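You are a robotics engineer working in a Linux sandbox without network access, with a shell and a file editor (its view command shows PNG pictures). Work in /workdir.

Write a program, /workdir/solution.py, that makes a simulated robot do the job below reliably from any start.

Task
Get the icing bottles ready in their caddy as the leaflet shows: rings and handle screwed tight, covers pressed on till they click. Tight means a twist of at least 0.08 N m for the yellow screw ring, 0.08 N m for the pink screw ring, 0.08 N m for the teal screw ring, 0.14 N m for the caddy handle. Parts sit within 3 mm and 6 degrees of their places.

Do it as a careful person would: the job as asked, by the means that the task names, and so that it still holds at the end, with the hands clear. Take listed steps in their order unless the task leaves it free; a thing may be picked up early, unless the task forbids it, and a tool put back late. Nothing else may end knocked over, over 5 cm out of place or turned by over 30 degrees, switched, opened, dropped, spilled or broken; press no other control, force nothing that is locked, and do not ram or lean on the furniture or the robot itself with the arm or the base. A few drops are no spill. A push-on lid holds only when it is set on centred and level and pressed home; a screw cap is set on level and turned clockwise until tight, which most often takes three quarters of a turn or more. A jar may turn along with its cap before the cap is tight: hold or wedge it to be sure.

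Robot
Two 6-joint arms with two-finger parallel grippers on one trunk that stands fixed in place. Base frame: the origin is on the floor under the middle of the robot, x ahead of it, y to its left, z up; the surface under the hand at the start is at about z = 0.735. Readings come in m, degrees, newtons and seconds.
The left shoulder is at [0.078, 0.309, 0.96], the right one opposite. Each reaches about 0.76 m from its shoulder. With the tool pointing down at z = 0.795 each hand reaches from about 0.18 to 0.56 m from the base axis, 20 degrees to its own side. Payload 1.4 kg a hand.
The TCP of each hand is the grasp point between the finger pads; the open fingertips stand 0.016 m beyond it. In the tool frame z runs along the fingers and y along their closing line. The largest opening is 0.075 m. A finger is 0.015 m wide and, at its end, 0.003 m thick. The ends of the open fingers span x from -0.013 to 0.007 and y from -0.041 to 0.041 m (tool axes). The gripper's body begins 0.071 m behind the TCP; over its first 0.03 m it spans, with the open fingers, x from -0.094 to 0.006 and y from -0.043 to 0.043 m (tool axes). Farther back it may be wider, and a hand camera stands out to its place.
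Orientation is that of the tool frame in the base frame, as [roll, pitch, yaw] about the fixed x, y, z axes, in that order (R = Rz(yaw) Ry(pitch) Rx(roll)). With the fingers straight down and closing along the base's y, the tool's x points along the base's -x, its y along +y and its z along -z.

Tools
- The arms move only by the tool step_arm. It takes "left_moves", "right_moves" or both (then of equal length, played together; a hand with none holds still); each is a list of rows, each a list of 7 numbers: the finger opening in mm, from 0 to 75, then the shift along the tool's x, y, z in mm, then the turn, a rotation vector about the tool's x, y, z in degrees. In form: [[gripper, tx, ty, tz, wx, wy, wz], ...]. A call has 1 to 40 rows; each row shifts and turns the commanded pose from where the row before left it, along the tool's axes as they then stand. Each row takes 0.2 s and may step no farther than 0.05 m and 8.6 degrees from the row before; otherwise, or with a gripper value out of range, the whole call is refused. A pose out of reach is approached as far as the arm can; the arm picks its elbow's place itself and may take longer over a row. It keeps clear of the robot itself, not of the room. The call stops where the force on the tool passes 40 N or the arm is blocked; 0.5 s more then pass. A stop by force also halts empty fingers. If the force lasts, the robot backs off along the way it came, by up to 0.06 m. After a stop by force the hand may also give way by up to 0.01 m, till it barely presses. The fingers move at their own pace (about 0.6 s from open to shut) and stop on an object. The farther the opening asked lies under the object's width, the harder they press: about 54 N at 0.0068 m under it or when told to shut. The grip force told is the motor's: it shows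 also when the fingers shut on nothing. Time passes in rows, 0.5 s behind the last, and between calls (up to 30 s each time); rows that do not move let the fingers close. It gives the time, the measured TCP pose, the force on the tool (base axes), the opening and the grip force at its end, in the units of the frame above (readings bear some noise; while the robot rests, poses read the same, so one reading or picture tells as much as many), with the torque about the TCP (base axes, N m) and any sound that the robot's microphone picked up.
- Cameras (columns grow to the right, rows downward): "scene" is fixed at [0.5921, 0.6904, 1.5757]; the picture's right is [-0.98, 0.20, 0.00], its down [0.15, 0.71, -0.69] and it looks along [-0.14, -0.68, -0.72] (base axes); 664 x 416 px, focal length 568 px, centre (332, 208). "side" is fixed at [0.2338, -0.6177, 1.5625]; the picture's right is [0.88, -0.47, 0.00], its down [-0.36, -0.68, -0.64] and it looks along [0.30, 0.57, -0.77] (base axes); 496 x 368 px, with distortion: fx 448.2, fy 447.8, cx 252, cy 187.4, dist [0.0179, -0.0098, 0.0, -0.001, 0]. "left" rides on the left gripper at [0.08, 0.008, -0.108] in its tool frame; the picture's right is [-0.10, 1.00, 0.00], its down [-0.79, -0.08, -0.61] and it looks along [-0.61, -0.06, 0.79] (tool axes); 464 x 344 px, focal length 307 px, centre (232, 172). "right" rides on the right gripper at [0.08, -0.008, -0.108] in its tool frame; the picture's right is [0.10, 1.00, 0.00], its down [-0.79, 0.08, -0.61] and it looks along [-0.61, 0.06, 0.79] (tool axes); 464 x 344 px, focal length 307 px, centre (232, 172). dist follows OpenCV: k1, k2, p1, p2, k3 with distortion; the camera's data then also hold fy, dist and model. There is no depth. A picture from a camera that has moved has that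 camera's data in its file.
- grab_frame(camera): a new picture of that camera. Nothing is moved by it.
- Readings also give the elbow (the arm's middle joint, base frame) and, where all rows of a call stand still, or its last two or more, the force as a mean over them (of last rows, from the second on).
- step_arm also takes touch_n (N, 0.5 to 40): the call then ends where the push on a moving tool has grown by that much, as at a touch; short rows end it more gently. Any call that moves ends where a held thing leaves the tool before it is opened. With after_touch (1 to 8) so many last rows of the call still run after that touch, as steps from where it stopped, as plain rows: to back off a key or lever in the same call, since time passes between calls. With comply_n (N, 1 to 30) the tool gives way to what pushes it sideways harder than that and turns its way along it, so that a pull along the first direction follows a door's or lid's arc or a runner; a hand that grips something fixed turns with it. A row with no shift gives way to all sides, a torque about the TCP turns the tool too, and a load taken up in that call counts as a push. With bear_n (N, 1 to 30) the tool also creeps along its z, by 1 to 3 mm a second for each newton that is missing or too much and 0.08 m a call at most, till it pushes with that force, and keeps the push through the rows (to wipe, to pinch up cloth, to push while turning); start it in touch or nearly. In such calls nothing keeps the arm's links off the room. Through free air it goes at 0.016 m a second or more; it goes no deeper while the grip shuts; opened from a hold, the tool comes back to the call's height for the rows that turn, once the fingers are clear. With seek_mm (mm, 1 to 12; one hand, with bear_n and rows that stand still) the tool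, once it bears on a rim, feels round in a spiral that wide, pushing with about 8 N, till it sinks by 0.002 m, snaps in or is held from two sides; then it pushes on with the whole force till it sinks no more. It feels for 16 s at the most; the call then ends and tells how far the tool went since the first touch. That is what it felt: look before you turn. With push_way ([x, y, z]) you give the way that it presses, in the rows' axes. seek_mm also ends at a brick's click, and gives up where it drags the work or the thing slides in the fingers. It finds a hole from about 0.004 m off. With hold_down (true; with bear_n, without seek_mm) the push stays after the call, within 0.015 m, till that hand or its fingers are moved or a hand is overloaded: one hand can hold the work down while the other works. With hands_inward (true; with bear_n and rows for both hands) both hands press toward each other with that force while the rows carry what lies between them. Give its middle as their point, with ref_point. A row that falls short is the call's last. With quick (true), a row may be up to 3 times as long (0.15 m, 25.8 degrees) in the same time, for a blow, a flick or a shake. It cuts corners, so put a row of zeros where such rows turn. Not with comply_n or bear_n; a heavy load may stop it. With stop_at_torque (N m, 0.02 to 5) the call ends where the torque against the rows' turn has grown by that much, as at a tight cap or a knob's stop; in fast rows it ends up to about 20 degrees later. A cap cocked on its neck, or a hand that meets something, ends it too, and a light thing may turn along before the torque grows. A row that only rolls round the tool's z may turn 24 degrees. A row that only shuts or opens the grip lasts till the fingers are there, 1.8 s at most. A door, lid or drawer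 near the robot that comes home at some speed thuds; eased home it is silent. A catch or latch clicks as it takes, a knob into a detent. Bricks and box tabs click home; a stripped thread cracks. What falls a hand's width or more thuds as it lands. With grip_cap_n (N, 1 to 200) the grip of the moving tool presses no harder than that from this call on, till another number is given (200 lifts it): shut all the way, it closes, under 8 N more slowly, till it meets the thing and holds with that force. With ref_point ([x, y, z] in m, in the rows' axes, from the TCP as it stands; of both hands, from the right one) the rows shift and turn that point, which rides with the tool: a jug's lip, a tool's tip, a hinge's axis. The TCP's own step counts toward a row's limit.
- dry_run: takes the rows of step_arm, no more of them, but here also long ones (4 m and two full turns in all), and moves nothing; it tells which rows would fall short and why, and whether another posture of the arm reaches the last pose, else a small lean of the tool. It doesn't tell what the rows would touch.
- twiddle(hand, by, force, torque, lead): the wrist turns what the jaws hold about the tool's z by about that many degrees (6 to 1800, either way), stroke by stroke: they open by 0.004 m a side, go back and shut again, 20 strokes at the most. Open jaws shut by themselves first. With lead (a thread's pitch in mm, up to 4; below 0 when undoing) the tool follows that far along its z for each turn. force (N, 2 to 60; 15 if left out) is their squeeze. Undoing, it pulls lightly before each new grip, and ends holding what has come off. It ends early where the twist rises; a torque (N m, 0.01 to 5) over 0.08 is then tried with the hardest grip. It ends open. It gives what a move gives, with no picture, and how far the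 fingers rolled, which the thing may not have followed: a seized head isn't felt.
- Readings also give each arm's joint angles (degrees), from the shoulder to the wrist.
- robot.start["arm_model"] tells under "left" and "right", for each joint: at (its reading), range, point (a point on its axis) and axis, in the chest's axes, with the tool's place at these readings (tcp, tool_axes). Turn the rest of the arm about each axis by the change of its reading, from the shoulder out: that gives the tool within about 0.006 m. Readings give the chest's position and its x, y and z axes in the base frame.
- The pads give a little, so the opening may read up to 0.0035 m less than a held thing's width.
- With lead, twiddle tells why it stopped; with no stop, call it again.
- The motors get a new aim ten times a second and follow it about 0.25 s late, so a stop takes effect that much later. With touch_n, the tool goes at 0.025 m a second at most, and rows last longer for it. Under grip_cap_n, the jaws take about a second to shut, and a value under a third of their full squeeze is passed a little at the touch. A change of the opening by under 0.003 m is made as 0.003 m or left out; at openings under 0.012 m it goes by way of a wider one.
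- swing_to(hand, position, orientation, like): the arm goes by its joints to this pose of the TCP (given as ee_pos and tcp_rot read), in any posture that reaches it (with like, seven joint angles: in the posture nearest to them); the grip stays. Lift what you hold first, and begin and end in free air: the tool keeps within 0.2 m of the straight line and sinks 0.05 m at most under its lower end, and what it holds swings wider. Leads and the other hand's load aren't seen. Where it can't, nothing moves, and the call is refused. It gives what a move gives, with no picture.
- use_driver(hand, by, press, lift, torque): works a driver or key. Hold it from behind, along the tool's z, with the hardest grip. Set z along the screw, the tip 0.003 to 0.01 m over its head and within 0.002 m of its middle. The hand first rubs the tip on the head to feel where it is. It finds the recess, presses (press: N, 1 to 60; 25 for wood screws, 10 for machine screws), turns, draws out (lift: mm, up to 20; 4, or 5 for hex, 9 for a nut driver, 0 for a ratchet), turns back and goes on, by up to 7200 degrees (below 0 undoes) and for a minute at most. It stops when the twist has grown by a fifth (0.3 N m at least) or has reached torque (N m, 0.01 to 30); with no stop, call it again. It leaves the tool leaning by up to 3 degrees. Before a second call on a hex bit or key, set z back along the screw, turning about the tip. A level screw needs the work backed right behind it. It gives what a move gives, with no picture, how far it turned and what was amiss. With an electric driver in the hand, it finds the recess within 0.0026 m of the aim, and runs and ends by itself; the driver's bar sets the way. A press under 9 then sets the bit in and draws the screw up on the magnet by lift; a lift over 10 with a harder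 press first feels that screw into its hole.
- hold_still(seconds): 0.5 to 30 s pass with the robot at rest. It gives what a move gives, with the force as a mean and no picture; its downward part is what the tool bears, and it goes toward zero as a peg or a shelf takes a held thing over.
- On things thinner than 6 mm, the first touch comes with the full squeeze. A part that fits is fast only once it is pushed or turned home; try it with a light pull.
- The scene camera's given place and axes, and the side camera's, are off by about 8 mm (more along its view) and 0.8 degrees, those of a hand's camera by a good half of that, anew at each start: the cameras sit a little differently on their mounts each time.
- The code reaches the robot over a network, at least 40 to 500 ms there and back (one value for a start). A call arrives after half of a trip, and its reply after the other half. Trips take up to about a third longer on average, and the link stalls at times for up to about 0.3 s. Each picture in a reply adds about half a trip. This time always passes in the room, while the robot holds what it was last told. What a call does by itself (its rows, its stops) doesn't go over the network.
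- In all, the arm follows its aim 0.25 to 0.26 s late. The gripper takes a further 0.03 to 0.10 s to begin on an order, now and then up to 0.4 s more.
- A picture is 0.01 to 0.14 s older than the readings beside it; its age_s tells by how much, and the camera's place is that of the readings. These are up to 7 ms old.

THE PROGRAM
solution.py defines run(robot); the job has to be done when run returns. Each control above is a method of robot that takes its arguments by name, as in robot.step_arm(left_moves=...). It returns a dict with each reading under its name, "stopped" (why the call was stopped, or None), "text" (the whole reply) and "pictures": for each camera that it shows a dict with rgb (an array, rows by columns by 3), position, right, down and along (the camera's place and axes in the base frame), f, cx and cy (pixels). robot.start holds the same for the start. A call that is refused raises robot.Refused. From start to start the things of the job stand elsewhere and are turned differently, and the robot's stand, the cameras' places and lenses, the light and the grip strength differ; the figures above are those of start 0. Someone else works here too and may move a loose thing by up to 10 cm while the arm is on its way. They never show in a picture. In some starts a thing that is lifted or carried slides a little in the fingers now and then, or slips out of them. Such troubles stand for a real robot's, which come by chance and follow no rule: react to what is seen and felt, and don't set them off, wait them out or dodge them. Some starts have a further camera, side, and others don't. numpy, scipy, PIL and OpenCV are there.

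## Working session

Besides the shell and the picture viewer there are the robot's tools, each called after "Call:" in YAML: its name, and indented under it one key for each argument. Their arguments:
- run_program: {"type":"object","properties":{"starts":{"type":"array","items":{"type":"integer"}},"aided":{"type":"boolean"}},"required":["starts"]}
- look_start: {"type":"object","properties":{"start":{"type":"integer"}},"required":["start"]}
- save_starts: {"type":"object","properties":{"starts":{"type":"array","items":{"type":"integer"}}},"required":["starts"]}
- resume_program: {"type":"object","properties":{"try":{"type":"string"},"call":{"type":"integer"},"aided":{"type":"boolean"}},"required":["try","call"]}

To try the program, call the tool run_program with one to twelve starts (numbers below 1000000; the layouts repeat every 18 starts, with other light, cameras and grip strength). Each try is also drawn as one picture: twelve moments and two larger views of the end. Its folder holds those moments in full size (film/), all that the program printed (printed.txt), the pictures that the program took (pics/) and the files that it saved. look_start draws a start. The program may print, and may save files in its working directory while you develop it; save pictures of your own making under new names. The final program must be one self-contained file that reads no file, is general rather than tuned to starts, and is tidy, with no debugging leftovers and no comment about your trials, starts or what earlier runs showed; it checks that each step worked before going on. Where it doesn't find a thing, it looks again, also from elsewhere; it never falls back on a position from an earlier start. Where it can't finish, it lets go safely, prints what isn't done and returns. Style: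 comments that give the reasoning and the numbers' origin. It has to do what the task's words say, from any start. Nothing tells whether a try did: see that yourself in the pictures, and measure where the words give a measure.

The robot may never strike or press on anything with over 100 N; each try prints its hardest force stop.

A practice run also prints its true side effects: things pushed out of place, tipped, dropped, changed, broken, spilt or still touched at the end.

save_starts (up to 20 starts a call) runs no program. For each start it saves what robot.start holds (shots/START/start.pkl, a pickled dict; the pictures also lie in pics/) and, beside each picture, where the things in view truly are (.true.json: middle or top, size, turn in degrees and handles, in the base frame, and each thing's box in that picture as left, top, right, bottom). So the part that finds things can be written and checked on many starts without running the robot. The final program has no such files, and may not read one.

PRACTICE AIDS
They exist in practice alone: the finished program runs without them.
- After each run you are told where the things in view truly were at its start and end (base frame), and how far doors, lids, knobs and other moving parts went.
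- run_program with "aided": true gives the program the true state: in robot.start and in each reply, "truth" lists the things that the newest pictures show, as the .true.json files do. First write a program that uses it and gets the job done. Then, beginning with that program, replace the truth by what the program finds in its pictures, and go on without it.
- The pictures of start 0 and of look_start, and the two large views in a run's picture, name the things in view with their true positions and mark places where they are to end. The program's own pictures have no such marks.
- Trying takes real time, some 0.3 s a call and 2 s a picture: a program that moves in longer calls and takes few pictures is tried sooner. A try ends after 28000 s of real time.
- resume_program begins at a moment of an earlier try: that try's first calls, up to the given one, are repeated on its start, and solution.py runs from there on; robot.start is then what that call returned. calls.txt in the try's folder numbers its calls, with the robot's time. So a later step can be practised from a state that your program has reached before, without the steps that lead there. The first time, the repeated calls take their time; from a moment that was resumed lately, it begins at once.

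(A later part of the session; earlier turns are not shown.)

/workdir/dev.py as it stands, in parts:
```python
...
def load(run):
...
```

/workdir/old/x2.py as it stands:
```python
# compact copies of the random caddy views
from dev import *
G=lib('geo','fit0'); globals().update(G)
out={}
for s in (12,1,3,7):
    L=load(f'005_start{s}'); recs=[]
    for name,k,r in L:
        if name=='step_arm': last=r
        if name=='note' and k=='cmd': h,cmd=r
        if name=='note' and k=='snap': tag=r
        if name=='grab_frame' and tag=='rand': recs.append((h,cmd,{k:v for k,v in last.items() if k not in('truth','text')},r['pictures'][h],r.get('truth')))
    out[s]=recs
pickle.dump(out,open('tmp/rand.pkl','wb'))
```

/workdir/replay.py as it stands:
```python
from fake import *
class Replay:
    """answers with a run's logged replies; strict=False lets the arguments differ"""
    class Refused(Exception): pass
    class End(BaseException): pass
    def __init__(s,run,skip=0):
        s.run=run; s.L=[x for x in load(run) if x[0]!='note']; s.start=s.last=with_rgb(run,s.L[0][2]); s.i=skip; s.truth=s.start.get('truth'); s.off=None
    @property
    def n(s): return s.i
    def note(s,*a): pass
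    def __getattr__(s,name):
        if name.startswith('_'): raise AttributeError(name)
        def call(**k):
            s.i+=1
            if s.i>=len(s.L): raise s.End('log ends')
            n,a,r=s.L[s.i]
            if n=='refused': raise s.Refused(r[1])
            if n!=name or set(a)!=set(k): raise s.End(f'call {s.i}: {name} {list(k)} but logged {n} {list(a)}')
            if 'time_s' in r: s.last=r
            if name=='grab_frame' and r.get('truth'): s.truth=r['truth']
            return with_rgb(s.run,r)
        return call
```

```bash
cd /workdir; grep -v "^   turn" runs/023_start506/say.txt | awk '/^== step 1 /{exit} {print substr($0,1,200)}' | tail -90
```

```text
  in hand [-2.3  0.3 -1.9 -0.2  0.3  0.1] width 31.8 0.69
  put down [-0.1 -0.3 -0.0] [0.9 1.7 1.0] [-0.2 -0.9  1.4]
   fit@204 rin 0.43(103) fix [ 0.4 -0.0  0.2] | err [-0.3  0.9  0.0] y155 t0 foot 0
  aside cover [725.7  48.0 745.3] [ 428.7 -187.3  747.1]
  (shaky True, reach 712)
pick cover left lean 55 cost -5.7 rest 0
   fit@208 cov 0.39(97) fix [-1.0  0.2  0.3] | err [-1.8  2.3 -0.7] y-112 t97 foot -2
   fit@210 cov 0.27(88) fix [0.0 0.4 0.0] | err [-2.6  1.4 -0.8] y-112 t97 foot -2
   fit@212 cov 0.36(91) fix [-0.6  0.2 -0.1] | err [-3.4  1.9 -0.8] y-112 t97 foot -2
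  at [-1.1  0.5 -4.4] [-2.2  0.5  1.1]
  at [ 1.5 -0.5  0.5] [ 2.3 -0.8  0.3]
  grip width 0.0 of 20.0 force 28.0
TROUBLE the cover is not where it was [None, None] [ 0.2  0.2 -0.0] y-158 t0 foot 0
  find cover [('0.10', 0, array([ 442.0, -435.7,  745.2])), ('0.10', 1, array([ 443.6, -410.3,  750.5])), ('0.02', 0, array([469.5, 125.7, 745.2]))] [-15.4  30.9  -0.8] y-128 t97 foot -7
  find cover [('0.51', 0, array([738.5,  18.1, 745.3])), ('0.13', 0, array([ 442.2, -431.8,  745.1])), ('0.10', 1, array([ 444.9, -410.9,  750.5]))] [-15.4  30.9  -0.8] y-128 t97 foot -7
  aside handle [623.1 323.8 747.0] [625.8 183.4 742.9]
  (shaky False, reach 564)
pick handle left lean 20 cost 5.3 rest 0
   fit@248 han 0.51(133) fix [ 0.4 -1.0  0.5] | err [-0.9 -0.5  1.0] y41 t87 foot -11
   fit@250 han 0.48(133) fix [ 0.1 -0.2  0.1] | err [-0.3 -0.3  1.0] y41 t87 foot -11
   fit@252 han 0.51(128) fix [-0.1  0.1  0.0] | err [-0.7  0.2  1.0] y41 t87 foot -11
  at [-0.8  0.8 -1.5] [-2.5  0.3  0.1]
  grip width 10.8 of 11.9 force 52.5
   fit@257 han 0.51(67) fix [ 0.0 -0.0  0.0] | err [-0.1  0.5  0.3] y40 t87 foot 39
  in hand [ 1.6  0.0  1.5 -0.0 -0.3 -0.0] width 10.8 0.47
  aside handle [624.9 324.5 796.3] [625.8 183.4 742.9]
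   fit@263 han 0.44(68) fix [0.0 0.0 0.0] | err [-1.0 -0.9  1.1] y-165 t87 foot 8
  in hand [ 1.5 -0.0  1.0  0.0  0.3  0.1] width 10.8 0.41
  put down [-0.1 -0.2 -0.0] [ 0.4 -0.9  1.6] [-1.8  0.6  0.3]
   fit@267 han 0.27(107) fix [-0.0  0.0  0.1] | err [ 0.1 -1.0 -0.1] y-166 t87 foot -13
  (shaky False, reach 319)
pick pink bottle left lean 32 cost 2.0 rest None
   fit@270 bot 0.44(172) fix [-0.3 -0.1 -0.4] | err [ 0.6  0.6 -0.1] y-158 t0 foot 0
   fit@272 bot 0.40(184) fix [ 0.3  0.2 -0.4] | err [ 0.5 -1.5 -0.1] y-158 t0 foot 0
   fit@274 bot 0.50(254) fix [ 0.3 -0.1  0.7] | err [ 0.5 -1.0 -0.0] y-158 t0 foot 0
  at [-0.8  0.9  0.5] [-0.4 -0.6  0.1]
  grip width 43.8 of 44.0 force 30.6
   fit@279 bot 0.58(252) fix [ 0.0 -0.0 -0.0] | err [-0.3 -1.8  1.0] y-158 t0 foot 49
  in hand [ 0.5 -0.1 -1.8  0.1 -0.6 -0.0] width 43.8 0.57
  lead 0 [1.1 1.3 inf inf] [1.1 1.3 inf inf]
TROUBLE the left arm was stopped on its way: stopped in row 6 (left hand): the held thing left the tool; the commanded pose is now the measured one ['stopped in row 6 (left hand): the held thing left 
  find pink bottle [('0.53', 1, array([370.2, 233.0, 756.8])), ('0.09', 0, array([370.7, 234.9, 786.0]))] [ -4.9 -48.1  29.0] y-162 t90 foot 0
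  (shaky False, reach 317)
pick pink bottle left lean 42 cost 6.9 rest None
   fit@294 bot 0.39(193) fix [ 0.6 -0.2  0.7] | err [-0.2  0.1 -0.2] y-162 t90 foot 0
   fit@296 bot 0.42(281) fix [ 0.6 -0.1  0.5] | err [ 0.1 -0.4 -0.1] y-162 t90 foot 0
   fit@298 bot 0.34(312) fix [ 0.7 -0.1  0.8] | err [ 0.5 -0.2  0.0] y-162 t90 foot 0
  at [ 0.6 -0.1  1.4] [-1.0 -0.7  0.2]
  grip width 43.8 of 44.0 force 31.2
TROUBLE the pink bottle is not where it was ['stopped in row 6 (left hand): the held thing left the tool; the commanded pose is now the measured one', 'stopped in row 6 (left hand): the held thing lef
  find pink bottle [('0.51', 1, array([381.8, 235.1, 757.1])), ('0.08', 0, array([388.5, 225.3, 786.0]))] [-3.6 -2.1 29.0] y-163 t90 foot 0
  (shaky False, reach 328)
pick pink bottle left lean 26 cost 11.8 rest 0
   fit@317 bot 0.39(248) fix [ 0.4 -0.2  0.2] | err [ 0.7 -0.9  0.1] y-163 t90 foot 0
   fit@319 bot 0.36(259) fix [ 0.1 -0.0  0.2] | err [ 0.8 -0.9  0.2] y-163 t90 foot 0
   fit@321 bot 0.36(278) fix [0.5 0.0 0.8] | err [ 0.6 -1.3  0.2] y-163 t90 foot 0
  at [ 0.2 -0.8  0.5] [-1.8 -0.2  1.2]
  grip width 43.8 of 44.0 force 30.9
   fit@327 bot 0.41(237) fix [ 0.0 -0.0 -0.0] | err [ 0.1 -1.8  1.1] y-163 t90 foot 48
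  in hand [-1.2 -0.0  0.2 -0.1 -0.6 -0.0] width 43.8 0.40
   fit@331 bot 0.35(236) fix [0.0 0.0 0.0] | err [-0.2 -0.5  0.0] y150 t1 foot 20
  in hand [-1.3  0.0  0.2 -0.2 -0.8 -0.0] width 43.8 0.34
  put down [-0.2 -0.1 -0.3] [ 1.9 -1.9 -0.4] [ 0.1  1.1 -1.3]
   fit@335 bot 0.31(244) fix [ 0.4 -0.0 -0.2] | err [-1.3 -1.3 -0.0] y149 t0 foot 0
  (shaky False, reach 316)
pick pink bottle right lean 44 cost 3.0 rest None
   fit@341 bot 0.44(151) fix [0.7 0.1 0.4] | err [-0.5 -0.7  0.0] y149 t0 foot 0
   fit@343 bot 0.42(164) fix [ 0.5 -0.0  0.3] | err [-0.4 -0.1  0.1] y149 t0 foot 0
   fit@345 bot 0.44(257) fix [1.0 0.2 0.9] | err [ 0.3 -0.0  0.2] y149 t0 foot 0
  at [0.8 0.5 2.9] [ 0.6  1.1 -0.1]
  grip width 43.8 of 44.0 force 31.4
   fit@350 bot 0.49(232) fix [-0.0  0.0 -0.0] | err [-0.2  0.1  0.9] y150 t0 foot 48
  in hand [-2.3  0.1 -1.9 -0.2 -0.1  0.2] width 43.8 0.48
  lead 2 [inf 1.9 1.6 3.1] [inf 1.9 1.6 3.1]
  watch d 0.30 angle 83 az 97 elev 16 shown 1.00 arm 0.0 cost 4.3
  watch d 0.39 angle 45 az 137 elev 22 shown 1.00 arm 0.0 cost 6.6
   fit@361 bot 0.59(80)/0.37(109)/0.45(254) cad 0.56(312)/0.47(337)/0.24(31) fix [-0.8 -0.6  0.3] [-0.2 -0.0 -0.9] [0.3 1.4 0.4] | err [ 0.0 -1.0  0.3] y90 t10 foot 46
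  in hand [ 1.5 -0.0  0.9  0.0 -1.6 -0.1] width 43.7 0.45
  over [ 2.8  4.1 17.7 -0.1 -1.7 -0.2]
   fit@366 bot 0.36(107)/0.63(78)/0.33(253) cad 0.48(317)/0.53(314)/0.56(30) fix [-0.1 -0.4 -0.6] [-0.3  0.2  0.4] [0.1 0.0 1.1] | err [-1.2 -0.3  1.1] y90 t10 foot 38
  in hand [ 1.1 -0.1 -0.2  0.0 -0.9 -0.4] width 43.7 0.39
  over [ 1.3 -1.8 10.1 -0.0  0.2  0.1]
  slid [ 0.3 -1.9 13.8  0.4 -0.9  0.1] [-2.1 -2.0 -1.9] [ 0.6 -2.0  0.4] y90 t2 foot 20
  entered [ 0.2 -0.6  1.2 -0.0 -0.1  0.0] [-0.9 -0.1 -2.7] [ 0.2 -1.3 -0.1] y90 t1 foot 8
   fit@375 bot 0.57(38)/0.23(54)/0.46(202) cad 0.52(302)/0.42(295)/0.25(172) fix [-0.4 -0.1 -0.1] [-0.3 -0.2 -0.7] [-0.7  0.3 -0.1] | err [-0.2 -1.0 -0.1] y90 t1 foot 8
  in hand [ 2.0 -0.1  0.6 -0.0 -0.9 -0.3] width 43.7 0.42
  seen [-0.0 -0.3  1.3  0.1 -0.1 -0.2]
  watch d 0.30 angle 82 az 97 elev 12 shown 1.00 arm 0.0 cost 3.3
   fit@379 bot 0.40(116)/0.33(152) cad 0.44(296)/0.75(3) fix [-0.3  0.2 -0.5] [-0.1 -0.4 -0.7] | err [-1.0  0.1  0.0] y90 t0 foot 8
  final [-0.9  0.5  0.5 -0.1  0.7  1.5] 0.35 [-0.8 -0.5 -0.4] y90 t0 foot 8
```

```bash
cd /workdir; cat x2.py; cat > y1.py <<'E'
from replay import *
run,a,b=sys.argv[1],int(sys.argv[2]),int(sys.argv[3])
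for n,k,r in load(run):
    if n in('note','refused'): continue
    if a<=r['n']<=b:
        h='left' if 'left_moves' in k or k.get('hand')=='left' else 'right' if 'right_moves' in k or k.get('hand')=='right' else None
        rows=k.get(str(h)+'_moves')
        print(r['n'],n,h,len(rows) if rows else '', rows[0][0] if rows else '',{x:y for x,y in k.items() if 'moves' not in x}, 't',r.get('time_s'), *( (r[h+'_ee_pos'],r[h+'_width'],r[h+'_grip_force'],r[h+'_contact_force']) if h else ()), r.get('stopped') or '', r.get('heard') or '')
E
python3 y1.py 023_start506 143 148; python3 y1.py 023_start506 275 283;  python3 y1.py 023_start506 299 304; python3 y1.py 023_start505 166 173;  python3 y1.py 023_start507 990 1000
```

```text
import pickle,sys,glob,re
for d in sorted(glob.glob('/workdir/runs/%s*'%sys.argv[1])):
    f=open(d+'/log.pkl','rb'); mx=0; heard={}
    while True:
        try: n,k,r=pickle.load(f)
        except EOFError: break
        if n=='refused': print(d[-8:],'refused',k,r[1][:200]); continue
        if n=='note' or 'text' not in r: continue
        if 'out of reach' in r['text'] or r.get('stopped'):
            m=re.search(r'[^\n]*out of reach[^\n]*',r['text'])
            print(d[-8:],r['n'],n,list(k)[:1],r.get('stopped'),m and m.group(0)[:260], r['right_joint angles'] if 'right_moves' in k else r['left_joint angles'])
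        for h in('left','right'):
            if h+'_contact_force' in r: mx=max(mx,sum(x*x for x in r[h+'_contact_force'])**.5)
        if r.get('heard'): heard.setdefault(str(r['heard'])[:50],[]).append(r['n'])
    print(d[-8:],'max force %.0f'%mx,heard)
143 step_arm left 3 0.0 {'grip_cap_n': 30} t 279.5 [0.6164, 0.1965, 0.8147] 0.0434 30.5 [0.3, -0.3, 0.4]  
144 step_arm left 10 0.0 {} t 282.2 [0.6171, 0.1961, 0.8639] 0.0434 29.9 [3.8, -0.4, -2.3]  
145 grab_frame None   {'camera': 'left'} t None  
146 step_arm right 36 0.0 {} t 291.5 [0.2707, -0.4224, 1.0231] 0.0 39.2 [1.1, -1.0, -0.5]  
147 step_arm left 11 0.0 {} t 294.6 [0.6203, 0.1956, 0.9284] 0.0087 0.1 [0.3, 0.7, 0.1] stopped in row 7 (left hand): the held thing left the tool; the commanded pose is now the measured one 
148 step_arm left 3 0.0 {} t 295.8 [0.6203, 0.1957, 0.9284] 0.0 40.5 [0.5, 0.1, 0.1]  
275 step_arm left 10 57.99999999999999 {} t 602.2 [0.3609, 0.1831, 0.8044] 0.0578 0.1 [0.8, 0.6, -0.4]  
276 step_arm left 5 57.99999999999999 {} t 603.8 [0.3561, 0.1839, 0.7956] 0.0578 0.0 [-0.4, -0.6, 0.1]  
277 step_arm left 3 0.0 {'grip_cap_n': 30} t 606.2 [0.356, 0.1838, 0.7956] 0.0438 30.6 [0.1, 0.4, 0.3]  
278 step_arm left 8 0.0 {} t 608.5 [0.3596, 0.1867, 0.8451] 0.0438 31.1 [-0.5, -0.9, -3.1]  
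279 grab_frame None   {'camera': 'left'} t None  
280 step_arm right 24 0.0 {} t 614.6 [0.2717, -0.4207, 1.0221] 0.0 38.0 [1.3, -0.3, 0.9]  
281 step_arm left 9 0.0 {} t 616.7 [0.3662, 0.1865, 0.9255] 0.0179 0.0 [0.8, -0.2, -1.5] stopped in row 6 (left hand): the held thing left the tool; the commanded pose is now the measured one 
282 step_arm left 3 0.0 {} t 617.9 [0.366, 0.186, 0.925] 0.0 0.2 [-0.2, 0.3, 0.4]  
283 swing_to left   {'hand': 'left', 'position': [0.366, 0.186, 0.925], 'orientation': [177.8, 32.40000000000005, 111.09999999999998], 'like': [13.56470066089224, -0.2826704863648681, 0.0, 119.2980474147989, 39.263423681240155, 65.25655339664567, -49.87653809128251]} t 618.9 [0.366, 0.186, 0.925] 0.0 0.0 [0.0, 0.4, 0.0]  
299 step_arm left 7 57.99999999999999 {} t 660.2 [0.3717, 0.2468, 0.7633] 0.0582 0.0 [0.4, 1.1, -0.3]  
300 step_arm left 6 57.99999999999999 {} t 662.1 [0.3643, 0.2465, 0.7532] 0.0582 0.0 [-1.0, -0.7, 0.2]  
301 step_arm left 3 0.0 {'grip_cap_n': 30} t 663.9 [0.3644, 0.2461, 0.7533] 0.0438 31.2 [-0.1, 0.2, 0.7]  
302 step_arm left 8 0.0 {} t 665.9 [0.3737, 0.2466, 0.808] 0.0181 0.0 [0.7, 0.0, -1.3] stopped in row 6 (left hand): the held thing left the tool; the commanded pose is now the measured one 
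303 grab_frame None   {'camera': 'left'} t None  
304 step_arm left 3 0.0 {} t 667.4 [0.3733, 0.2468, 0.8075] 0.0 0.0 [0.8, -0.3, -0.3]  
166 step_arm right 3 46.4 {} t 311.7 [0.2976, 0.05, 0.7696] 0.0464 0.1 [0.7, 0.7, -1.0]  
167 grab_frame None   {'camera': 'right'} t None  
168 step_arm right 7 46.4 {} t 313.8 [0.3005, 0.0523, 0.7708] 0.0464 0.1 [-0.1, -0.7, -0.8]  
169 step_arm right 10 46.4 {} t 316.4 [0.3013, 0.0538, 0.7717] 0.0464 0.1 [-0.6, -0.3, 0.3]  
170 step_arm right 5 46.4 {} t 317.9 [0.2987, 0.0516, 0.7649] 0.0464 0.1 [0.0, 0.0, 0.4]  
171 step_arm right 3 0.0 {'grip_cap_n': 12} t 320.1 [0.2983, 0.0519, 0.765] 0.0316 7.3 [-0.5, 0.0, 0.6]  
172 step_arm right 7 0.0 {} t 321.9 [0.3014, 0.052, 0.8179] 0.0194 0.0 [0.1, 0.5, -1.6] stopped in row 6 (right hand): the held thing left the tool; the commanded pose is now the measured one 
173 grab_frame None   {'camera': 'right'} t None  
990 step_arm right 7 0.0 {} t 2371.0 [0.3837, 0.055, 0.8764] 0.0238 25.1 [-0.5, -0.1, 1.0]  
991 step_arm right 9 0.0 {} t 2373.5 [0.3838, 0.0552, 0.8768] 0.0238 25.1 [-0.4, -0.7, 0.2]  
992 grab_frame None   {'camera': 'left'} t None  
993 grab_frame None   {'camera': 'right'} t None  
994 step_arm right 3 0.0 {'grip_cap_n': 50} t 2376.5 [0.3836, 0.0551, 0.8769] 0.0236 52.0 [-0.5, -0.6, -0.3]  
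995 step_arm right 19 0.0 {} t 2379.2 [0.3808, 0.0552, 0.8745] 0.0236 52.1 [1.2, 1.0, 1.1] stopped in row 8 (right hand): the arm was blocked; the commanded pose is now the measured one snap
996 step_arm right 3 37.6 {} t 2380.7 [0.3806, 0.0555, 0.8748] 0.0375 0.2 [0.6, -0.4, -0.2]  
997 swing_to right   {'hand': 'right', 'position': [0.38060000000000005, 0.05550000000000008, 0.8748000000000001], 'orientation': [168.5999999999999, 66.70000000000002, -165.9000000000001], 'like': [55.498554684081235, 22.88353209900054, 0.0, 130.2538669722038, -37.448544802029765, 116.55849931121351, 17.003435987754234]} t 2381.7 [0.3815, 0.0547, 0.8747] 0.0375 0.0 [0.6, -0.4, -0.6]  
998 step_arm right 8 37.6 {} t 2384.0 [0.382, 0.0516, 0.9239] 0.0375 0.1 [0.0, -0.3, -0.8]  
999 grab_frame None   {'camera': 'left'} t None  
1000 grab_frame None   {'camera': 'right'} t None  
```

```bash
cd /workdir; for r in runs/022_start308 runs/019_start110 $(ls -d runs/*_start2 | tail -2); do echo "=== $r"; awk '/^== step 9 /{p=1} /^== step 12 /{p=0} p&&/^pick|grip width|  at |in hand|put down|TROUBLE|find/{print substr($0,1,150)}' $r/say.txt | head -24; done
```

```text
=== runs/022_start308
pick cover left lean 54 cost 15.0 rest 1
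  at [-1.5  0.6 -4.7] [ 1.3 -0.1 -0.3]
  at [ 1.2 -0.5  0.5] [-1.2  0.8  2.7]
  grip width 20.2 of 23.3 force 13.8
  in hand [-3.5  0.1  0.9 -0.0  0.9  0.0] width 20.2 0.39
  in hand [-6.6  0.1  7.1 -0.4  1.0 -0.3] width 20.0 0.39
  in hand [-6.6  0.1  6.9 -0.5  0.8 -0.4] width 20.0 0.39
  grip width 19.8 of 24.3 force 50.7
  at [-0.1 -0.3 -3.5] [-2.7  1.6  0.1]
  at [ 0.2 -0.5 -1.2] [-0.9  0.7 -0.1]
  grip width 23.5 of 24.3 force 52.3
pick cover right lean 49 cost 5.4 rest None
  at [0.8 0.4 2.3] [ 0.0  0.3 -0.2]
  in hand [-1.5  0.1 -2.7  0.2 -1.5  0.3] width 24.2 0.51
TROUBLE the right arm was stopped on its way: stopped in row 9 (right hand): the held thing left the tool; the commanded pose is now the measured one 
  find cover [('0.65', 0, array([ 452.9, -218.1,  745.6])), ('0.20', 0, array([408.7, 261.6, 745.2])), ('0.06', 0, array([ 428.1, -423.1,  745.2]))] -
pick cover right lean 3 cost 6.0 rest 0
  at [ 1.2 -0.3  0.6] [-0.2  0.4  0.2]
  in hand [-1.1 -0.1 -1.9 -0.0  0.6 -0.1] width 24.2 0.55
  in hand [-1.2 -0.1 -1.7 -0.0  0.5 -0.1] width 24.2 0.54
  put down [-0.4  0.9 -0.1] [-4.9 -0.6  3.7] [-1.5 -0.7  9.0]
pick cover right lean 33 cost 3.1 rest None
  at [-2.0 -0.2 -1.6] [-1.0  0.6  2.2]
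  in hand [ 2.0 -0.0 -1.2 -0.2  1.7  0.4] width 24.0 0.46
=== runs/019_start110
pick cover right lean 33 cost 3.6 rest None
  at [ 0.6 -0.6 -1.1] [-1.3  0.3  0.5]
  in hand [ 0.8 -0.0 -1.9 -0.2  1.4  0.4] width 24.1 0.43
  in hand [ 0.2 -0.0 -1.2 -0.1  0.2  0.2] width 23.8 0.47
  in hand [ 0.2 -0.0 -1.1 -0.1  0.1  0.1] width 23.8 0.51
  in hand [-0.1 -0.0 -0.8 -0.1  1.0  0.2] width 23.8 0.48
  grip width 23.5 of 24.3 force 50.8
pick cover left lean 54 cost 9.3 rest None
  at [-0.4  0.4 -3.1] [-1.7  0.1  1.0]
  grip width 20.3 of 23.3 force 11.6
  in hand [ 0.7  0.0  0.9 -0.0  1.0  0.0] width 20.3 0.30
  in hand [-0.7  0.2  5.6 -0.1  4.6  0.1] width 20.0 0.42
  in hand [-0.5  0.2  5.2 -0.1  4.7  0.1] width 20.0 0.47
  in hand [-0.7  0.3  5.7 -0.1  4.7  0.0] width 20.0 0.45
  grip width 19.7 of 24.3 force 50.2
  at [ 0.0  1.2 -0.1] [-1.7 -0.7 -0.2]
  grip width 22.9 of 24.3 force 52.4
pick cover right lean 49 cost 6.1 rest None
  at [1.0 0.8 1.3] [ 0.7 -0.8  0.4]
  in hand [-0.3 -0.0 -0.7 -0.2 -1.2 -0.2] width 24.1 0.33
  in hand [2.4 0.0 0.3 0.1 3.4 0.2] width 22.6 0.49
  in hand [2.4 0.0 0.2 0.2 3.2 0.2] width 22.6 0.47
  in hand [2.3 0.1 0.4 0.2 2.8 0.3] width 22.6 0.41
  grip width 22.3 of 24.3 force 51.3
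=== runs/017_start2
=== runs/018_start2
pick cover left lean 54 cost 15.0 rest 1
  at [-1.3  1.5 -6.0] [-5.0  2.3  2.0]
TROUBLE the fingers did not get round the cover [None, None] [-1.4  1.8 -0.7] y-112 t97 foot -2
pick cover left lean 54 cost 16.5 rest 1
  at [-0.7  0.8 -1.6] [-4.1  2.2  0.8]
  grip width 19.6 of 23.3 force 11.3
  in hand [ 3.3  0.1  3.5 -0.1  3.9  0.0] width 19.6 0.26
  in hand [ 2.9  0.2  4.2 -0.1  5.6  0.0] width 19.6 0.44
  put down [-0.3  0.0 -0.2] [ 1.1 -1.6  3.3] [-1.7  0.9  2.9]
pick cover left lean 36 cost 1.9 rest None
  at [0.9 0.4 1.6] [-0.7  1.2  1.0]
  in hand [ 0.2  0.0 -2.7  0.3 -0.1 -0.2] width 23.5 0.50
  in hand [ 0.5  0.1 -3.0  0.2  0.5 -0.1] width 23.2 0.50
  in hand [ 0.2  0.1 -2.5  0.1 -0.5 -0.1] width 23.2 0.46
  in hand [ 0.2  0.0 -2.6  0.3 -0.6 -0.2] width 23.2 0.53
  grip width 23.0 of 24.3 force 50.5
pick cover right lean 5 cost 6.1 rest 0
  at [-1.2  0.9 -2.5] [ 0.1 -0.2 -0.1]
  in hand [ 2.1 -0.0  2.3  0.0 -0.1  0.2] width 24.4 0.60
  in hand [2.0 0.0 2.4 0.0 0.1 0.1] width 24.4 0.66
  put down [ 0.3  0.8 -0.0] [-3.9  1.3  3.4] [-2.1  0.5  5.4]
pick cover right lean 33 cost 3.1 rest None
  at [-1.9 -0.8 -1.8] [0.2 0.5 2.2]
  in hand [ 1.7 -0.0 -0.2 -0.2  1.2  0.4] width 24.1 0.39awk: fatal: cannot open file `runs/017_start2/say.txt' for reading: No such file or directory
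```

```bash
cd /workdir; awk '/^== step 2 /{p=1} /^== step 3 /{p=0} p{print substr($0,1,210)}' runs/023_start502/say.txt | grep -v "in hand" | head -90
```

```text
== step 2 yellow bottle t 694 call 346
  (shaky False, reach 333)
pick yellow bottle right lean 40 cost 2.6 rest None
   fit@350 bot 0.33(144) fix [-0.7 -0.8 -0.8] | err [ 3.3 -0.8 -0.2] y120 t0 foot 0
   fit@352 bot 0.36(164) fix [ 0.0  0.0 -0.8] | err [ 4.2 -2.6 -0.2] y120 t0 foot 0
   fit@354 bot 0.42(213) fix [-0.5 -0.3 -0.5] | err [ 5.2 -1.6 -0.3] y120 t0 foot 0
  at [0.2 0.6 0.7] [0.0 0.9 0.7]
  grip width 43.9 of 44.0 force 27.7
   fit@359 bot 0.41(241) fix [ 0.0 -0.0 -0.0] | err [ 4.7 -0.7 -0.3] y120 t0 foot 49
  lead 3 [inf 1.7 1.6 1.6] [inf 1.7 1.6 1.6]
  watch d 0.30 angle 89 az 87 elev 16 shown 1.00 arm 0.0 cost 4.4
  watch d 0.33 angle 63 az 128 elev 10 shown 1.00 arm 0.0 cost 5.5
   fit@375 bot 0.41(103)/0.39(109)/0.44(245) cad 0.33(256)/0.30(271)/0.38(81) fix [0.7 0.1 1.0] [0.4 0.3 0.3] [ 0.9 -0.2 -1.0] | err [ 1.0 -0.5  0.1] y-177 t9 foot 70
  over [-7.5  5.7 40.4  1.2 -1.5  0.1]
   fit@380 bot 0.48(104)/0.33(100)/0.40(258) cad 0.33(224)/0.37(212)/0.39(110) fix [0.7 0.6 0.1] [1.1 0.8 0.7] [ 1.7 -2.6 -1.5] | err [0.5 0.6 0.1] y-177 t9 foot 38
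  over [-5.6 -2.3  9.0 -0.1  0.8  0.7]
   fit@386 bot 0.37(99)/0.39(105)/0.47(244) cad 0.35(200)/0.29(222)/0.42(115) fix [1.0 1.0 0.6] [0.7 0.5 0.0] [ 2.3 -3.1 -2.4] | err [ 1.0 -0.4  0.6] y-178 t9 foot 34
  over [-1.6 -1.3  5.7 -0.2  0.0  0.3]
  slid [ 6.7  0.8 29.3  1.1 -1.0  0.1] [ 0.9  0.2 -1.9] [-2.1 -2.2 -1.3] y-179 t2 foot 37
  NO ENTRY
  watch d 0.30 angle 81 az 97 elev 16 shown 0.88 arm 0.0 cost 4.8
  watch d 0.39 angle 35 az 147 elev 22 shown 0.88 arm 0.0 cost 8.0
   fit@396 bot 0.13(107)/0.48(82)/0.49(242) cad 0.25(213)/0.39(202)/0.36(102) fix [0.4 0.3 0.1] [0.7 0.5 0.4] [-2.2 -1.4 -2.5] | err [ 1.3 -0.5 -0.7] y-179 t2 foot 43
  over [13.3  2.0 11.2 -5.0 -7.6  0.5]
   fit@401 bot 0.55(88)/0.45(107)/0.49(247) cad 0.35(185)/0.31(198)/0.37(126) fix [0.7 0.4 0.5] [1.0 0.2 0.2] [ 0.8 -2.7 -1.6] | err [ 0.5  0.2 -0.2] y-179 t9 foot 31
  over [ 0.0 -0.9  1.9  0.1 -1.0 -0.5]
   fit@406 bot 0.46(109)/0.46(88)/0.41(245) cad 0.30(205)/0.37(191)/0.34(131) fix [0.8 0.6 0.1] [0.1 1.3 0.0] [ 2.7 -3.7 -2.1] | err [0.7 0.4 1.1] y-178 t9 foot 38
  over [ 0.0  3.9  9.8  0.7 -0.9 -0.2]
   fit@411 bot 0.03(88)/0.01(107)/0.54(242) cad 0.36(191)/0.30(204)/0.13(117) fix [0.1 1.1 0.0] [ 0.9 -0.0  0.2] [ 0.5 -3.8 -0.5] | err [8.6 4.8 3.8] y-178 t10 foot 31
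  over [ 1.6 -0.3  7.1 -0.2  0.9  0.6]
  slid [ 6.6  1.5 31.5  1.3 -1.2  0.0] [ 0.1 -0.3 -2.0] [ 1.2 -3.3 -2.0] y-179 t2 foot 40
  NO ENTRY
  watch d 0.39 angle 75 az 97 elev 34 shown 1.00 arm 0.0 cost 5.2
  watch d 0.36 angle 46 az 137 elev 16 shown 0.88 arm 0.0 cost 7.0
   fit@419 bot 0.47(71)/0.44(87)/0.51(242) cad 0.36(195)/0.37(196)/0.44(104) fix [ 0.9 -0.2  0.2] [0.4 1.2 0.7] [-0.9 -1.7 -1.9] | err [ 0.8 -0.7 -0.1] y-179 t2 foot 40
  over [ 7.5  0.4  8.1 -5.3 -7.3  0.2]
   fit@424 bot 0.38(93)/0.54(72)/0.51(243) cad 0.29(187)/0.37(188)/0.35(148) fix [0.3 1.4 0.4] [0.5 0.1 0.0] [ 1.0 -3.5 -1.8] | err [ 1.2 -0.5  0.0] y-179 t9 foot 31
  over [-3.6 -2.6  1.8 -0.4  0.1 -0.5]
   fit@429 bot 0.57(73)/0.35(93)/0.51(244) cad 0.35(190)/0.36(193)/0.39(115) fix [ 0.6  0.3 -0.1] [0.6 1.2 0.7] [ 1.9 -4.1 -2.5] | err [1.1 0.6 0.7] y-178 t9 foot 35
  over [-4.0 -1.3  6.4 -0.2  0.4  0.5]
   fit@434 bot 0.39(93)/0.54(74)/0.50(243) cad 0.36(201)/0.36(190)/0.37(112) fix [0.5 1.6 0.5] [ 0.9  0.1 -0.1] [ 2.5 -5.4 -1.9] | err [1.1 0.5 0.3] y-179 t9 foot 39
  over [-1.4 -0.2 10.1  0.2 -0.2  0.2]
  slid [ 5.5  0.8 31.1  1.5 -1.3 -0.1] [ 0.6  1.3 -0.4] [-1.9 -4.8 -2.3] y-179 t2 foot 40
  NO ENTRY
  watch d 0.30 angle 89 az 87 elev 16 shown 1.00 arm 0.0 cost 5.9
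  watch d 0.33 angle 63 az 117 elev 16 shown 0.88 arm 0.0 cost 5.8
   fit@443 bot 0.38(108)/0.54(99)/0.40(245) cad 0.27(208)/0.31(205)/0.40(110) fix [ 0.3 -0.0  0.1] [1.0 1.2 0.7] [-0.3 -1.3 -1.3] | err [ 0.8 -0.1  0.3] y-179 t2 foot 41
  over [10.9  3.9  9.4 -4.8 -7.9  0.1]
   fit@449 bot 0.56(100)/0.44(105)/0.40(245) cad 0.24(194)/0.30(216)/0.39(167) fix [0.8 1.6 0.5] [ 0.8 -0.2  0.1] [ 1.5 -3.6 -1.8] | err [ 1.2 -0.3  0.6] y-179 t9 foot 28
  over [-1.3 -3.0 -0.5 -0.1  0.2 -0.8]
   fit@454 bot 0.53(107)/0.54(101)/0.45(245) cad 0.25(222)/0.27(190)/0.41(166) fix [0.3 0.1 0.3] [1.0 1.7 0.6] [ 3.2 -2.8 -2.4] | err [1.4 0.2 0.2] y-178 t9 foot 30
  over [-5.2  1.4  1.2 -0.1  0.7  0.2]
   fit@460 bot 0.56(99)/0.36(103)/0.34(261) cad 0.27(196)/0.29(215)/0.32(115) fix [1.2 1.8 0.3] [ 0.6 -0.0 -0.4] [ 1.8 -5.1 -1.8] | err [0.9 1.2 0.3] y-179 t9 foot 32
  over [ 0.6 -5.2  3.6 -0.6  0.2 -0.2]
  slid [ 6.1 -0.4 31.3  1.0 -1.0 -0.1] [-0.5 -0.3 -1.6] [-1.9 -3.3 -1.9] y-179 t2 foot 40
  NO ENTRY
  watch d 0.42 angle 82 az 97 elev 16 shown 1.00 arm 0.0 cost 5.2
  watch d 0.42 angle 34 az 147 elev 28 shown 1.00 arm 0.0 cost 7.6
   fit@469 bot 0.54(75)/0.57(70)/0.50(243) cad 0.37(166)/0.37(192)/0.41(99) fix [1.2 0.3 0.4] [-0.0  0.8 -0.0] [-1.4 -1.3 -3.4] | err [0.9 0.5 0.3] y-179 t1 foot 42
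  over [ 8.7  1.1 10.3 -5.5 -7.1  0.2]
   fit@475 bot 0.52(77)/0.37(76)/0.52(244) cad 0.34(181)/0.37(162)/0.43(119) fix [-0.2  1.0  0.0] [0.7 0.2 0.2] [ 1.3 -2.8 -2.2] | err [ 0.3 -0.1  0.7] y-178 t9 foot 31
  over [-1.7 -2.0  2.4 -0.4 -0.3  0.2]
   fit@480 bot 0.42(77)/0.45(80)/0.49(243) cad 0.35(166)/0.38(184)/0.37(130) fix [0.4 0.5 0.1] [0.1 1.5 0.0] [ 2.3 -2.8 -2.5] | err [0.7 1.1 0.4] y-179 t9 foot 37
  over [-1.2  3.1  8.7  0.4 -0.2 -0.4]
   fit@486 bot 0.58(78)/0.36(76)/0.52(243) cad 0.36(185)/0.39(167)/0.40(117) fix [-0.1  1.1  0.1] [0.5 0.2 0.3] [ 0.5 -2.6 -2.9] | err [1.5 0.2 0.5] y-178 t9 foot 38
  over [-0.5  0.6  9.1  0.1 -0.3  0.3]
  slid [ 6.5  0.7 34.5  1.1 -1.1 -0.0] [-0.7 -1.6 -1.5] [-1.0 -0.9 -0.7] y-179 t2 foot 42
  NO ENTRY
  watch d 0.33 angle 72 az 107 elev 16 shown 0.88 arm 0.0 cost 5.4
  watch d 0.45 angle 33 az 147 elev 34 shown 1.00 arm 0.0 cost 8.1
   fit@494 bot 0.46(98)/0.58(58)/0.50(243) cad 0.33(183)/0.38(184)/0.37(97) fix [1.0 0.1 0.7] [-0.1  0.7  0.1] [-1.1 -1.1 -2.4] | err [1.2 0.1 0.3] y-179 t1 foot 42
  over [ 9.5 -0.1 10.5 -5.3 -7.2 -0.0]
   fit@499 bot 0.61(69)/0.45(98)/0.50(245) cad 0.37(178)/0.30(175)/0.41(122) fix [-0.1  0.6 -0.0] [0.9 0.3 0.5] [ 0.9 -2.6 -1.8] | err [ 0.9 -0.1  1.0] y-179 t9 foot 30
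  over [-3.5 -4.1  1.7 -0.5  0.2 -0.2]
   fit@504 bot 0.17(100)/0.61(71)/0.50(242) cad 0.35(190)/0.40(183)/0.40(126) fix [0.5 0.6 0.4] [-0.0  1.0  0.2] [ 2.0 -3.5 -1.4] | err [ 1.9  0.1 -0.1] y-178 t10 foot 41
  over [-0.6  3.8 12.2  0.8  0.2  0.3]
   fit@509 bot 0.54(70)/0.34(100)/0.49(245) cad 0.38(184)/0.33(192)/0.39(119) fix [-0.0  1.0 -0.0] [0.6 0.4 0.4] [ 1.0 -2.1 -3.1] | err [1.7 0.8 1.0] y-179 t9 foot 40
  over [-1.6  1.9 11.3  0.0 -0.2 -0.1]
  slid [ 6.8  0.4 32.1  1.2 -1.4  0.1] [ 0.5 -0.3 -0.6] [-1.9 -0.8  0.0] y-179 t2 foot 39
  NO ENTRY
TROUBLE the yellow bottle did not go in [None, None] [-1.0 -0.8  2.2] y-179 t2 foot 43
  lead 2 [inf 1.8 1.6 4.0] [inf 1.8 1.6 4.0]
  watch d 0.39 angle 76 az 108 elev 10 shown 1.00 arm 0.0 cost 5.2
  watch d 0.42 angle 28 az 157 elev 22 shown 1.00 arm 0.0 cost 7.8
   fit@525 bot 0.35(72)/0.39(81)/0.43(243) cad 0.30(167)/0.35(211)/0.42(94) fix [ 0.6 -0.1  0.3] [-0.4  0.7 -0.2] [-0.2 -0.2 -1.3] | err [1.3 0.7 0.8] y-179 t9 foot 50
  over [ 1.6  2.3 21.2 -0.2  0.3  0.2]
   fit@531 bot 0.48(79)/0.35(71)/0.46(243) cad 0.34(195)/0.35(159)/0.37(113) fix [-0.3  0.5 -0.0] [ 0.1 -0.2  0.2] [-0.4 -0.5 -1.1] | err [0.7 0.0 1.0] y-179 t9 foot 39
  over [ 2.0  1.7 10.4  0.1 -0.1 -0.1]
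  slid [-0.8 -0.4 16.2  0.7 -0.8  0.2] [-1.9 -1.6 -1.0] [2.1 0.3 0.0] y-179 t1 foot 23
  entered [-0.4 -0.7  1.4  0.0 -0.2 -0.1] [-0.7 -1.6 -1.1] [ 2.2  0.6 -0.7] y-179 t0 foot 10
```

```bash
cd /workdir; cat > y2.py <<'E'
from replay import *
run,a,b=sys.argv[1],int(sys.argv[2]),int(sys.argv[3])
for n,k,r in load(run):
    if n in('note','refused'): continue
    if a<=r['n']<=b and n!='grab_frame':
        h='left' if 'left_moves' in k or k.get('hand')=='left' else 'right' if 'right_moves' in k or k.get('hand')=='right' else None
        rows=k.get(str(h)+'_moves')
        print(r['n'],n,h,len(rows) if rows else '', *( (r[h+'_ee_pos'],r[h+'_tcp_rot'],r[h+'_joint angles'],r[h+'_contact_force'],r[h+'_wrist_torque']) if h else ()), r.get('stopped') or '', r.get('heard') or '')
E
python3 y2.py 023_start502 376 397; python3 y2.py 023_start502 526 540; ls runs/023_start502/fits | sed -n 1,200p | grep -E "^03[89]"
```

```text
376 step_arm right 7 [0.5146, 0.069, 0.831] [175.6, 29.4, 177.2] [41.1, 66.3, 0.0, 37.8, 50.8, 106.5, 39.1] [-3.6, -4.3, -2.4] [-0.01, 0.01, 0.01]  
378 step_arm left 15 [0.3832, 0.2285, 0.866] [-176.7, 53.4, 133.6] [-2.8, 0.1, 0.0, 144.8, -3.8, 49.9, -36.2] [-0.2, 0.6, -0.3] [-0.05, 0.02, -0.03]  
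381 step_arm right 5 [0.517, 0.0741, 0.8277] [175.9, 30.1, 176.6] [41.6, 68.9, 0.0, 33.8, 52.2, 107.6, 39.9] [-2.2, -1.9, -2.6] [0.02, 0.0, 0.0]  
383 step_arm left 15 [0.5028, 0.2382, 0.8764] [-178.8, 47.3, 93.0] [-4.0, 43.1, 0.0, 73.7, 66.0, 42.7, -92.7] [-2.3, -1.2, -0.2] [0.03, -0.02, 0.04]  
384 hold_still None   
387 step_arm right 6 [0.5174, 0.0745, 0.8281] [175.4, 30.5, 175.9] [41.6, 68.2, 0.0, 35.0, 51.3, 107.8, 40.4] [-1.3, -1.0, -1.8] [-0.04, 0.03, 0.01]  
388 step_arm right 14 [0.5211, 0.0789, 0.8273] [-178.3, 38.0, -179.8] [44.3, 66.7, 0.0, 40.2, 44.9, 116.7, 37.8] [0.9, 0.2, -1.9] [-0.05, 0.03, -0.02]  
389 step_arm right 5 [0.5226, 0.0789, 0.8308] [-178.7, 38.2, 179.9] [44.2, 66.6, 0.0, 39.6, 45.2, 116.7, 37.9] [0.7, 0.6, -2.4] [0.03, -0.04, 0.02]  
390 step_arm left 9 [0.4741, 0.2353, 0.8753] [-177.8, 47.7, 103.4] [-4.0, 31.1, 0.0, 94.4, 47.5, 42.6, -78.5] [1.1, 0.1, -0.5] [0.03, 0.02, -0.05]  
392 step_arm left 10 [0.474, 0.2348, 0.9757] [-178.1, 47.7, 103.1] [-3.9, 26.5, 0.0, 77.9, 68.3, 42.7, -78.4] [-0.6, 0.1, -1.3] [-0.02, -0.02, 0.04]  
393 step_arm left 15 [0.3089, 0.1997, 0.9851] [-176.5, 41.3, 153.4] [17.1, -28.6, 0.0, 131.6, 36.5, 80.3, -7.2] [0.8, -0.3, -0.6] [0.0, 0.0, 0.0]  
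394 step_arm left 8 [0.3084, 0.1993, 0.9273] [-176.5, 41.1, 153.7] [17.4, -27.0, 0.0, 143.9, 22.8, 80.7, -6.8] [0.6, 0.8, 0.5] [-0.01, 0.03, -0.02]  
397 step_arm right 8 [0.5178, 0.0719, 0.8236] [175.6, 30.5, 175.4] [41.5, 67.6, 0.0, 37.2, 49.8, 108.2, 40.8] [-1.2, -0.5, -2.4] [-0.04, -0.04, -0.02]  
526 step_arm right 5 [0.5104, 0.0729, 0.8297] [173.9, 43.1, 174.5] [44.6, 53.8, 0.0, 67.2, 23.4, 116.9, 38.9] [0.6, -0.3, -1.8] [-0.04, -0.02, 0.01]  
528 step_arm left 18 [0.4255, 0.322, 0.8998] [-177.6, 52.9, 113.7] [-20.3, 21.6, 0.0, 104.5, 53.3, 37.0, -87.6] [-1.0, -0.7, -0.9] [0.0, -0.01, 0.0]  
529 step_arm left 7 [0.4249, 0.3215, 0.8591] [-177.1, 53.2, 114.0] [-20.4, 25.8, 0.0, 109.0, 45.2, 36.7, -87.9] [0.5, 0.5, -1.2] [-0.03, 0.04, -0.01]  
532 step_arm right 7 [0.5091, 0.073, 0.8182] [174.0, 43.3, 175.0] [44.7, 54.5, 0.0, 68.9, 20.9, 116.9, 38.5] [0.5, 1.2, -1.3] [-0.02, 0.03, -0.03]  
533 step_arm right 25 [0.5106, 0.0748, 0.8124] [-177.8, 37.8, -179.6] [44.8, 64.0, 0.0, 48.8, 39.8, 117.1, 38.4] [-1.9, -1.6, -1.0] [0.01, -0.04, -0.03]  
534 step_arm right 8 [0.5124, 0.0762, 0.7992] [-177.2, 37.3, -179.6] [44.8, 66.8, 0.0, 46.1, 40.5, 117.2, 38.7] [-3.7, -3.3, -1.8] [0.01, -0.02, 0.07]  
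535 step_arm right 9 [0.5123, 0.0755, 0.7995] [-177.2, 37.3, -179.6] [44.7, 66.5, 0.0, 46.5, 40.3, 117.2, 38.7] [-0.7, -1.6, -1.1] [0.0, 0.0, 0.01]  
537 step_arm left 7 [0.4254, 0.3214, 0.9] [-177.2, 53.3, 114.0] [-20.4, 21.8, 0.0, 104.4, 53.6, 36.7, -87.7] [-0.4, -0.6, -1.3] [-0.04, 0.0, 0.02]  
538 step_arm left 18 [0.2702, 0.1735, 0.9243] [-176.0, 40.7, 163.6] [33.5, -33.6, 0.0, 147.6, 25.7, 97.1, 13.0] [0.9, 0.3, 0.1] [0.03, 0.05, -0.09]  
0380_0.jpg
0380_1.jpg
0380_2.jpg
0386_0.jpg
0386_1.jpg
0386_2.jpg
0396_0.jpg
0396_1.jpg
0396_2.jpg
```

```bash
cd /workdir; sed -n 30,80p replay.py; cat fake.py | head -50; ls runs/023_start502/*.pkl; grep -l "Replay(" *.py
```

```text
"""a crude stand-in for the robot, to catch coding errors"""
from dev import *
class Fake:
    class Refused(Exception): pass
    def __init__(s,G,start,room=None):
        s.G=G; s.start=pickle.load(open(f'/workdir/shots/{start}/start.pkl','rb'))
        s.r=dict(s.start); s.r.update(stopped=None,text=''); s.cmd={}; s.t=0; s.n=0; s.ch={'left':G['Chain'](-1),'right':G['Chain'](1)}; s.last=s.r
        for h in s.ch:
            T=G['shift'](*s.r[h+'_ee_pos']); T[:3,:3]=G['Rotation'].from_euler('xyz',s.r[h+'_tcp_rot'],degrees=True).as_matrix(); s.cmd[h]=T
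        s.q={h:s.ch[h].ik(T) for h,T in s.cmd.items()}
    def adopt(s,room):
        for a in room.arms: s.cmd[a.hand]=a.command; s.q[a.hand]=a.read; s.upd(a.hand); a.robot=s; s.r[a.hand+'_width']=a.width
    def note(s,*a): pass
    def upd(s,h):
        G=s.G; t=G['weight_torques'](s.ch[h],s.q[h]); c=s.ch[h].ik(s.cmd[h])-G['BAND_MIDDLE'][0]-G['BAND_MIDDLE'][1]*t; assert np.isfinite(c).all(); B=(G['BAND'][0]+G['BAND'][1]*np.abs(t))*1.08
        s.q[h]=np.clip(s.q[h],c-B,c+B); T=s.ch[h].fk(s.q[h]); s.r[h+'_ee_pos']=T[:3,3]; s.r[h+'_tcp_rot']=G['Rotation'].from_matrix(T[:3,:3]).as_euler('xyz',degrees=True)
    def step_arm(s,**k):
        s.n+=1
        for h in s.cmd:
            for row in k.get(h+'_moves',[]):
                row=np.array(row); assert np.linalg.norm(row[1:4])<=50 and np.linalg.norm(row[4:])<=8.6,row
                s.cmd[h]=s.cmd[h]@s.G['nudge'](np.r_[row[1:4]/1000,np.radians(row[4:])]); s.upd(h); s.r[h+'_width']=row[0]/1000; s.t+=0.2
        s.t+=0.7; s.r['time_s']=s.t; return dict(s.r)
    def swing_to(s,hand,position,orientation,like=None):
        T=s.G['shift'](*position); T[:3,:3]=s.G['Rotation'].from_euler('xyz',orientation,degrees=True).as_matrix(); s.cmd[hand]=T; s.upd(hand); return dict(s.r)
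    def hold_still(s,seconds): s.t+=0.7; return dict(s.r)
    def grab_frame(s,camera): return dict(s.start)
if __name__=='__main__':
    G=lib('spy'); import time; globals().update({k:v for k,v in G.items() if not k.startswith('__')})
    t=time.time(); f=Fake(G,0); room=Room(f)
    for a in room.arms: a.swing(a.read)
    cells=cells_in((0.2, -0.5), (0.79, 0.51), 0.03); fp=[]
    pics=look_over(room,cells,18,finger_pictures=fp); print(f.n,f.t,time.time()-t,len(fp))
    n=sum((in_sight(p,cells,p.hiders)&(norm(cells-p.eye)<0.48)&((p.eye[2]-TABLE_Z)/norm(cells-p.eye)>0.55)).astype(int) for p in pics)
    for r in n.reshape(20,-1)[::-1]: print(''.join(str(min(k,9)) for k in r[::-1]))
    for a in room.arms: look_round(room,a,np.array([0.5,0.03,0.75]))
    print(f.n,f.t,time.time()-t)
    a=room.arms[1]; room.margin=0.0; room.travel(a,a.chain.ik(shift(0.5,0,0.95)@leaning(0.6,0.6))); Gl=shift(0.002,0.001,-0.005)@a.T; pt=np.array([0,0,0.02]); n=f.n
    print(a.line_up(Gl,pt,0.3*MM),f.n-n,a.drop(Gl,pt),(apply(Gl,pt)-apply(a.T,pt))/MM)
runs/023_start502/ck00_120.pkl
runs/023_start502/ck01_281.pkl
runs/023_start502/ck02_346.pkl
runs/023_start502/ck03_545.pkl
runs/023_start502/ck04_595.pkl
runs/023_start502/ck05_655.pkl
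runs/023_start502/ck06_700.pkl
runs/023_start502/ck07_850.pkl
runs/023_start502/ck08_977.pkl
runs/023_start502/ck09_1094.pkl
runs/023_start502/ck10_1130.pkl
runs/023_start502/ck11_1166.pkl
runs/023_start502/ck12_1223.pkl
runs/023_start502/ck13_1374.pkl
runs/023_start502/log.pkl
h1.py
r1.py
u1.py
u5.py
u8.py
```

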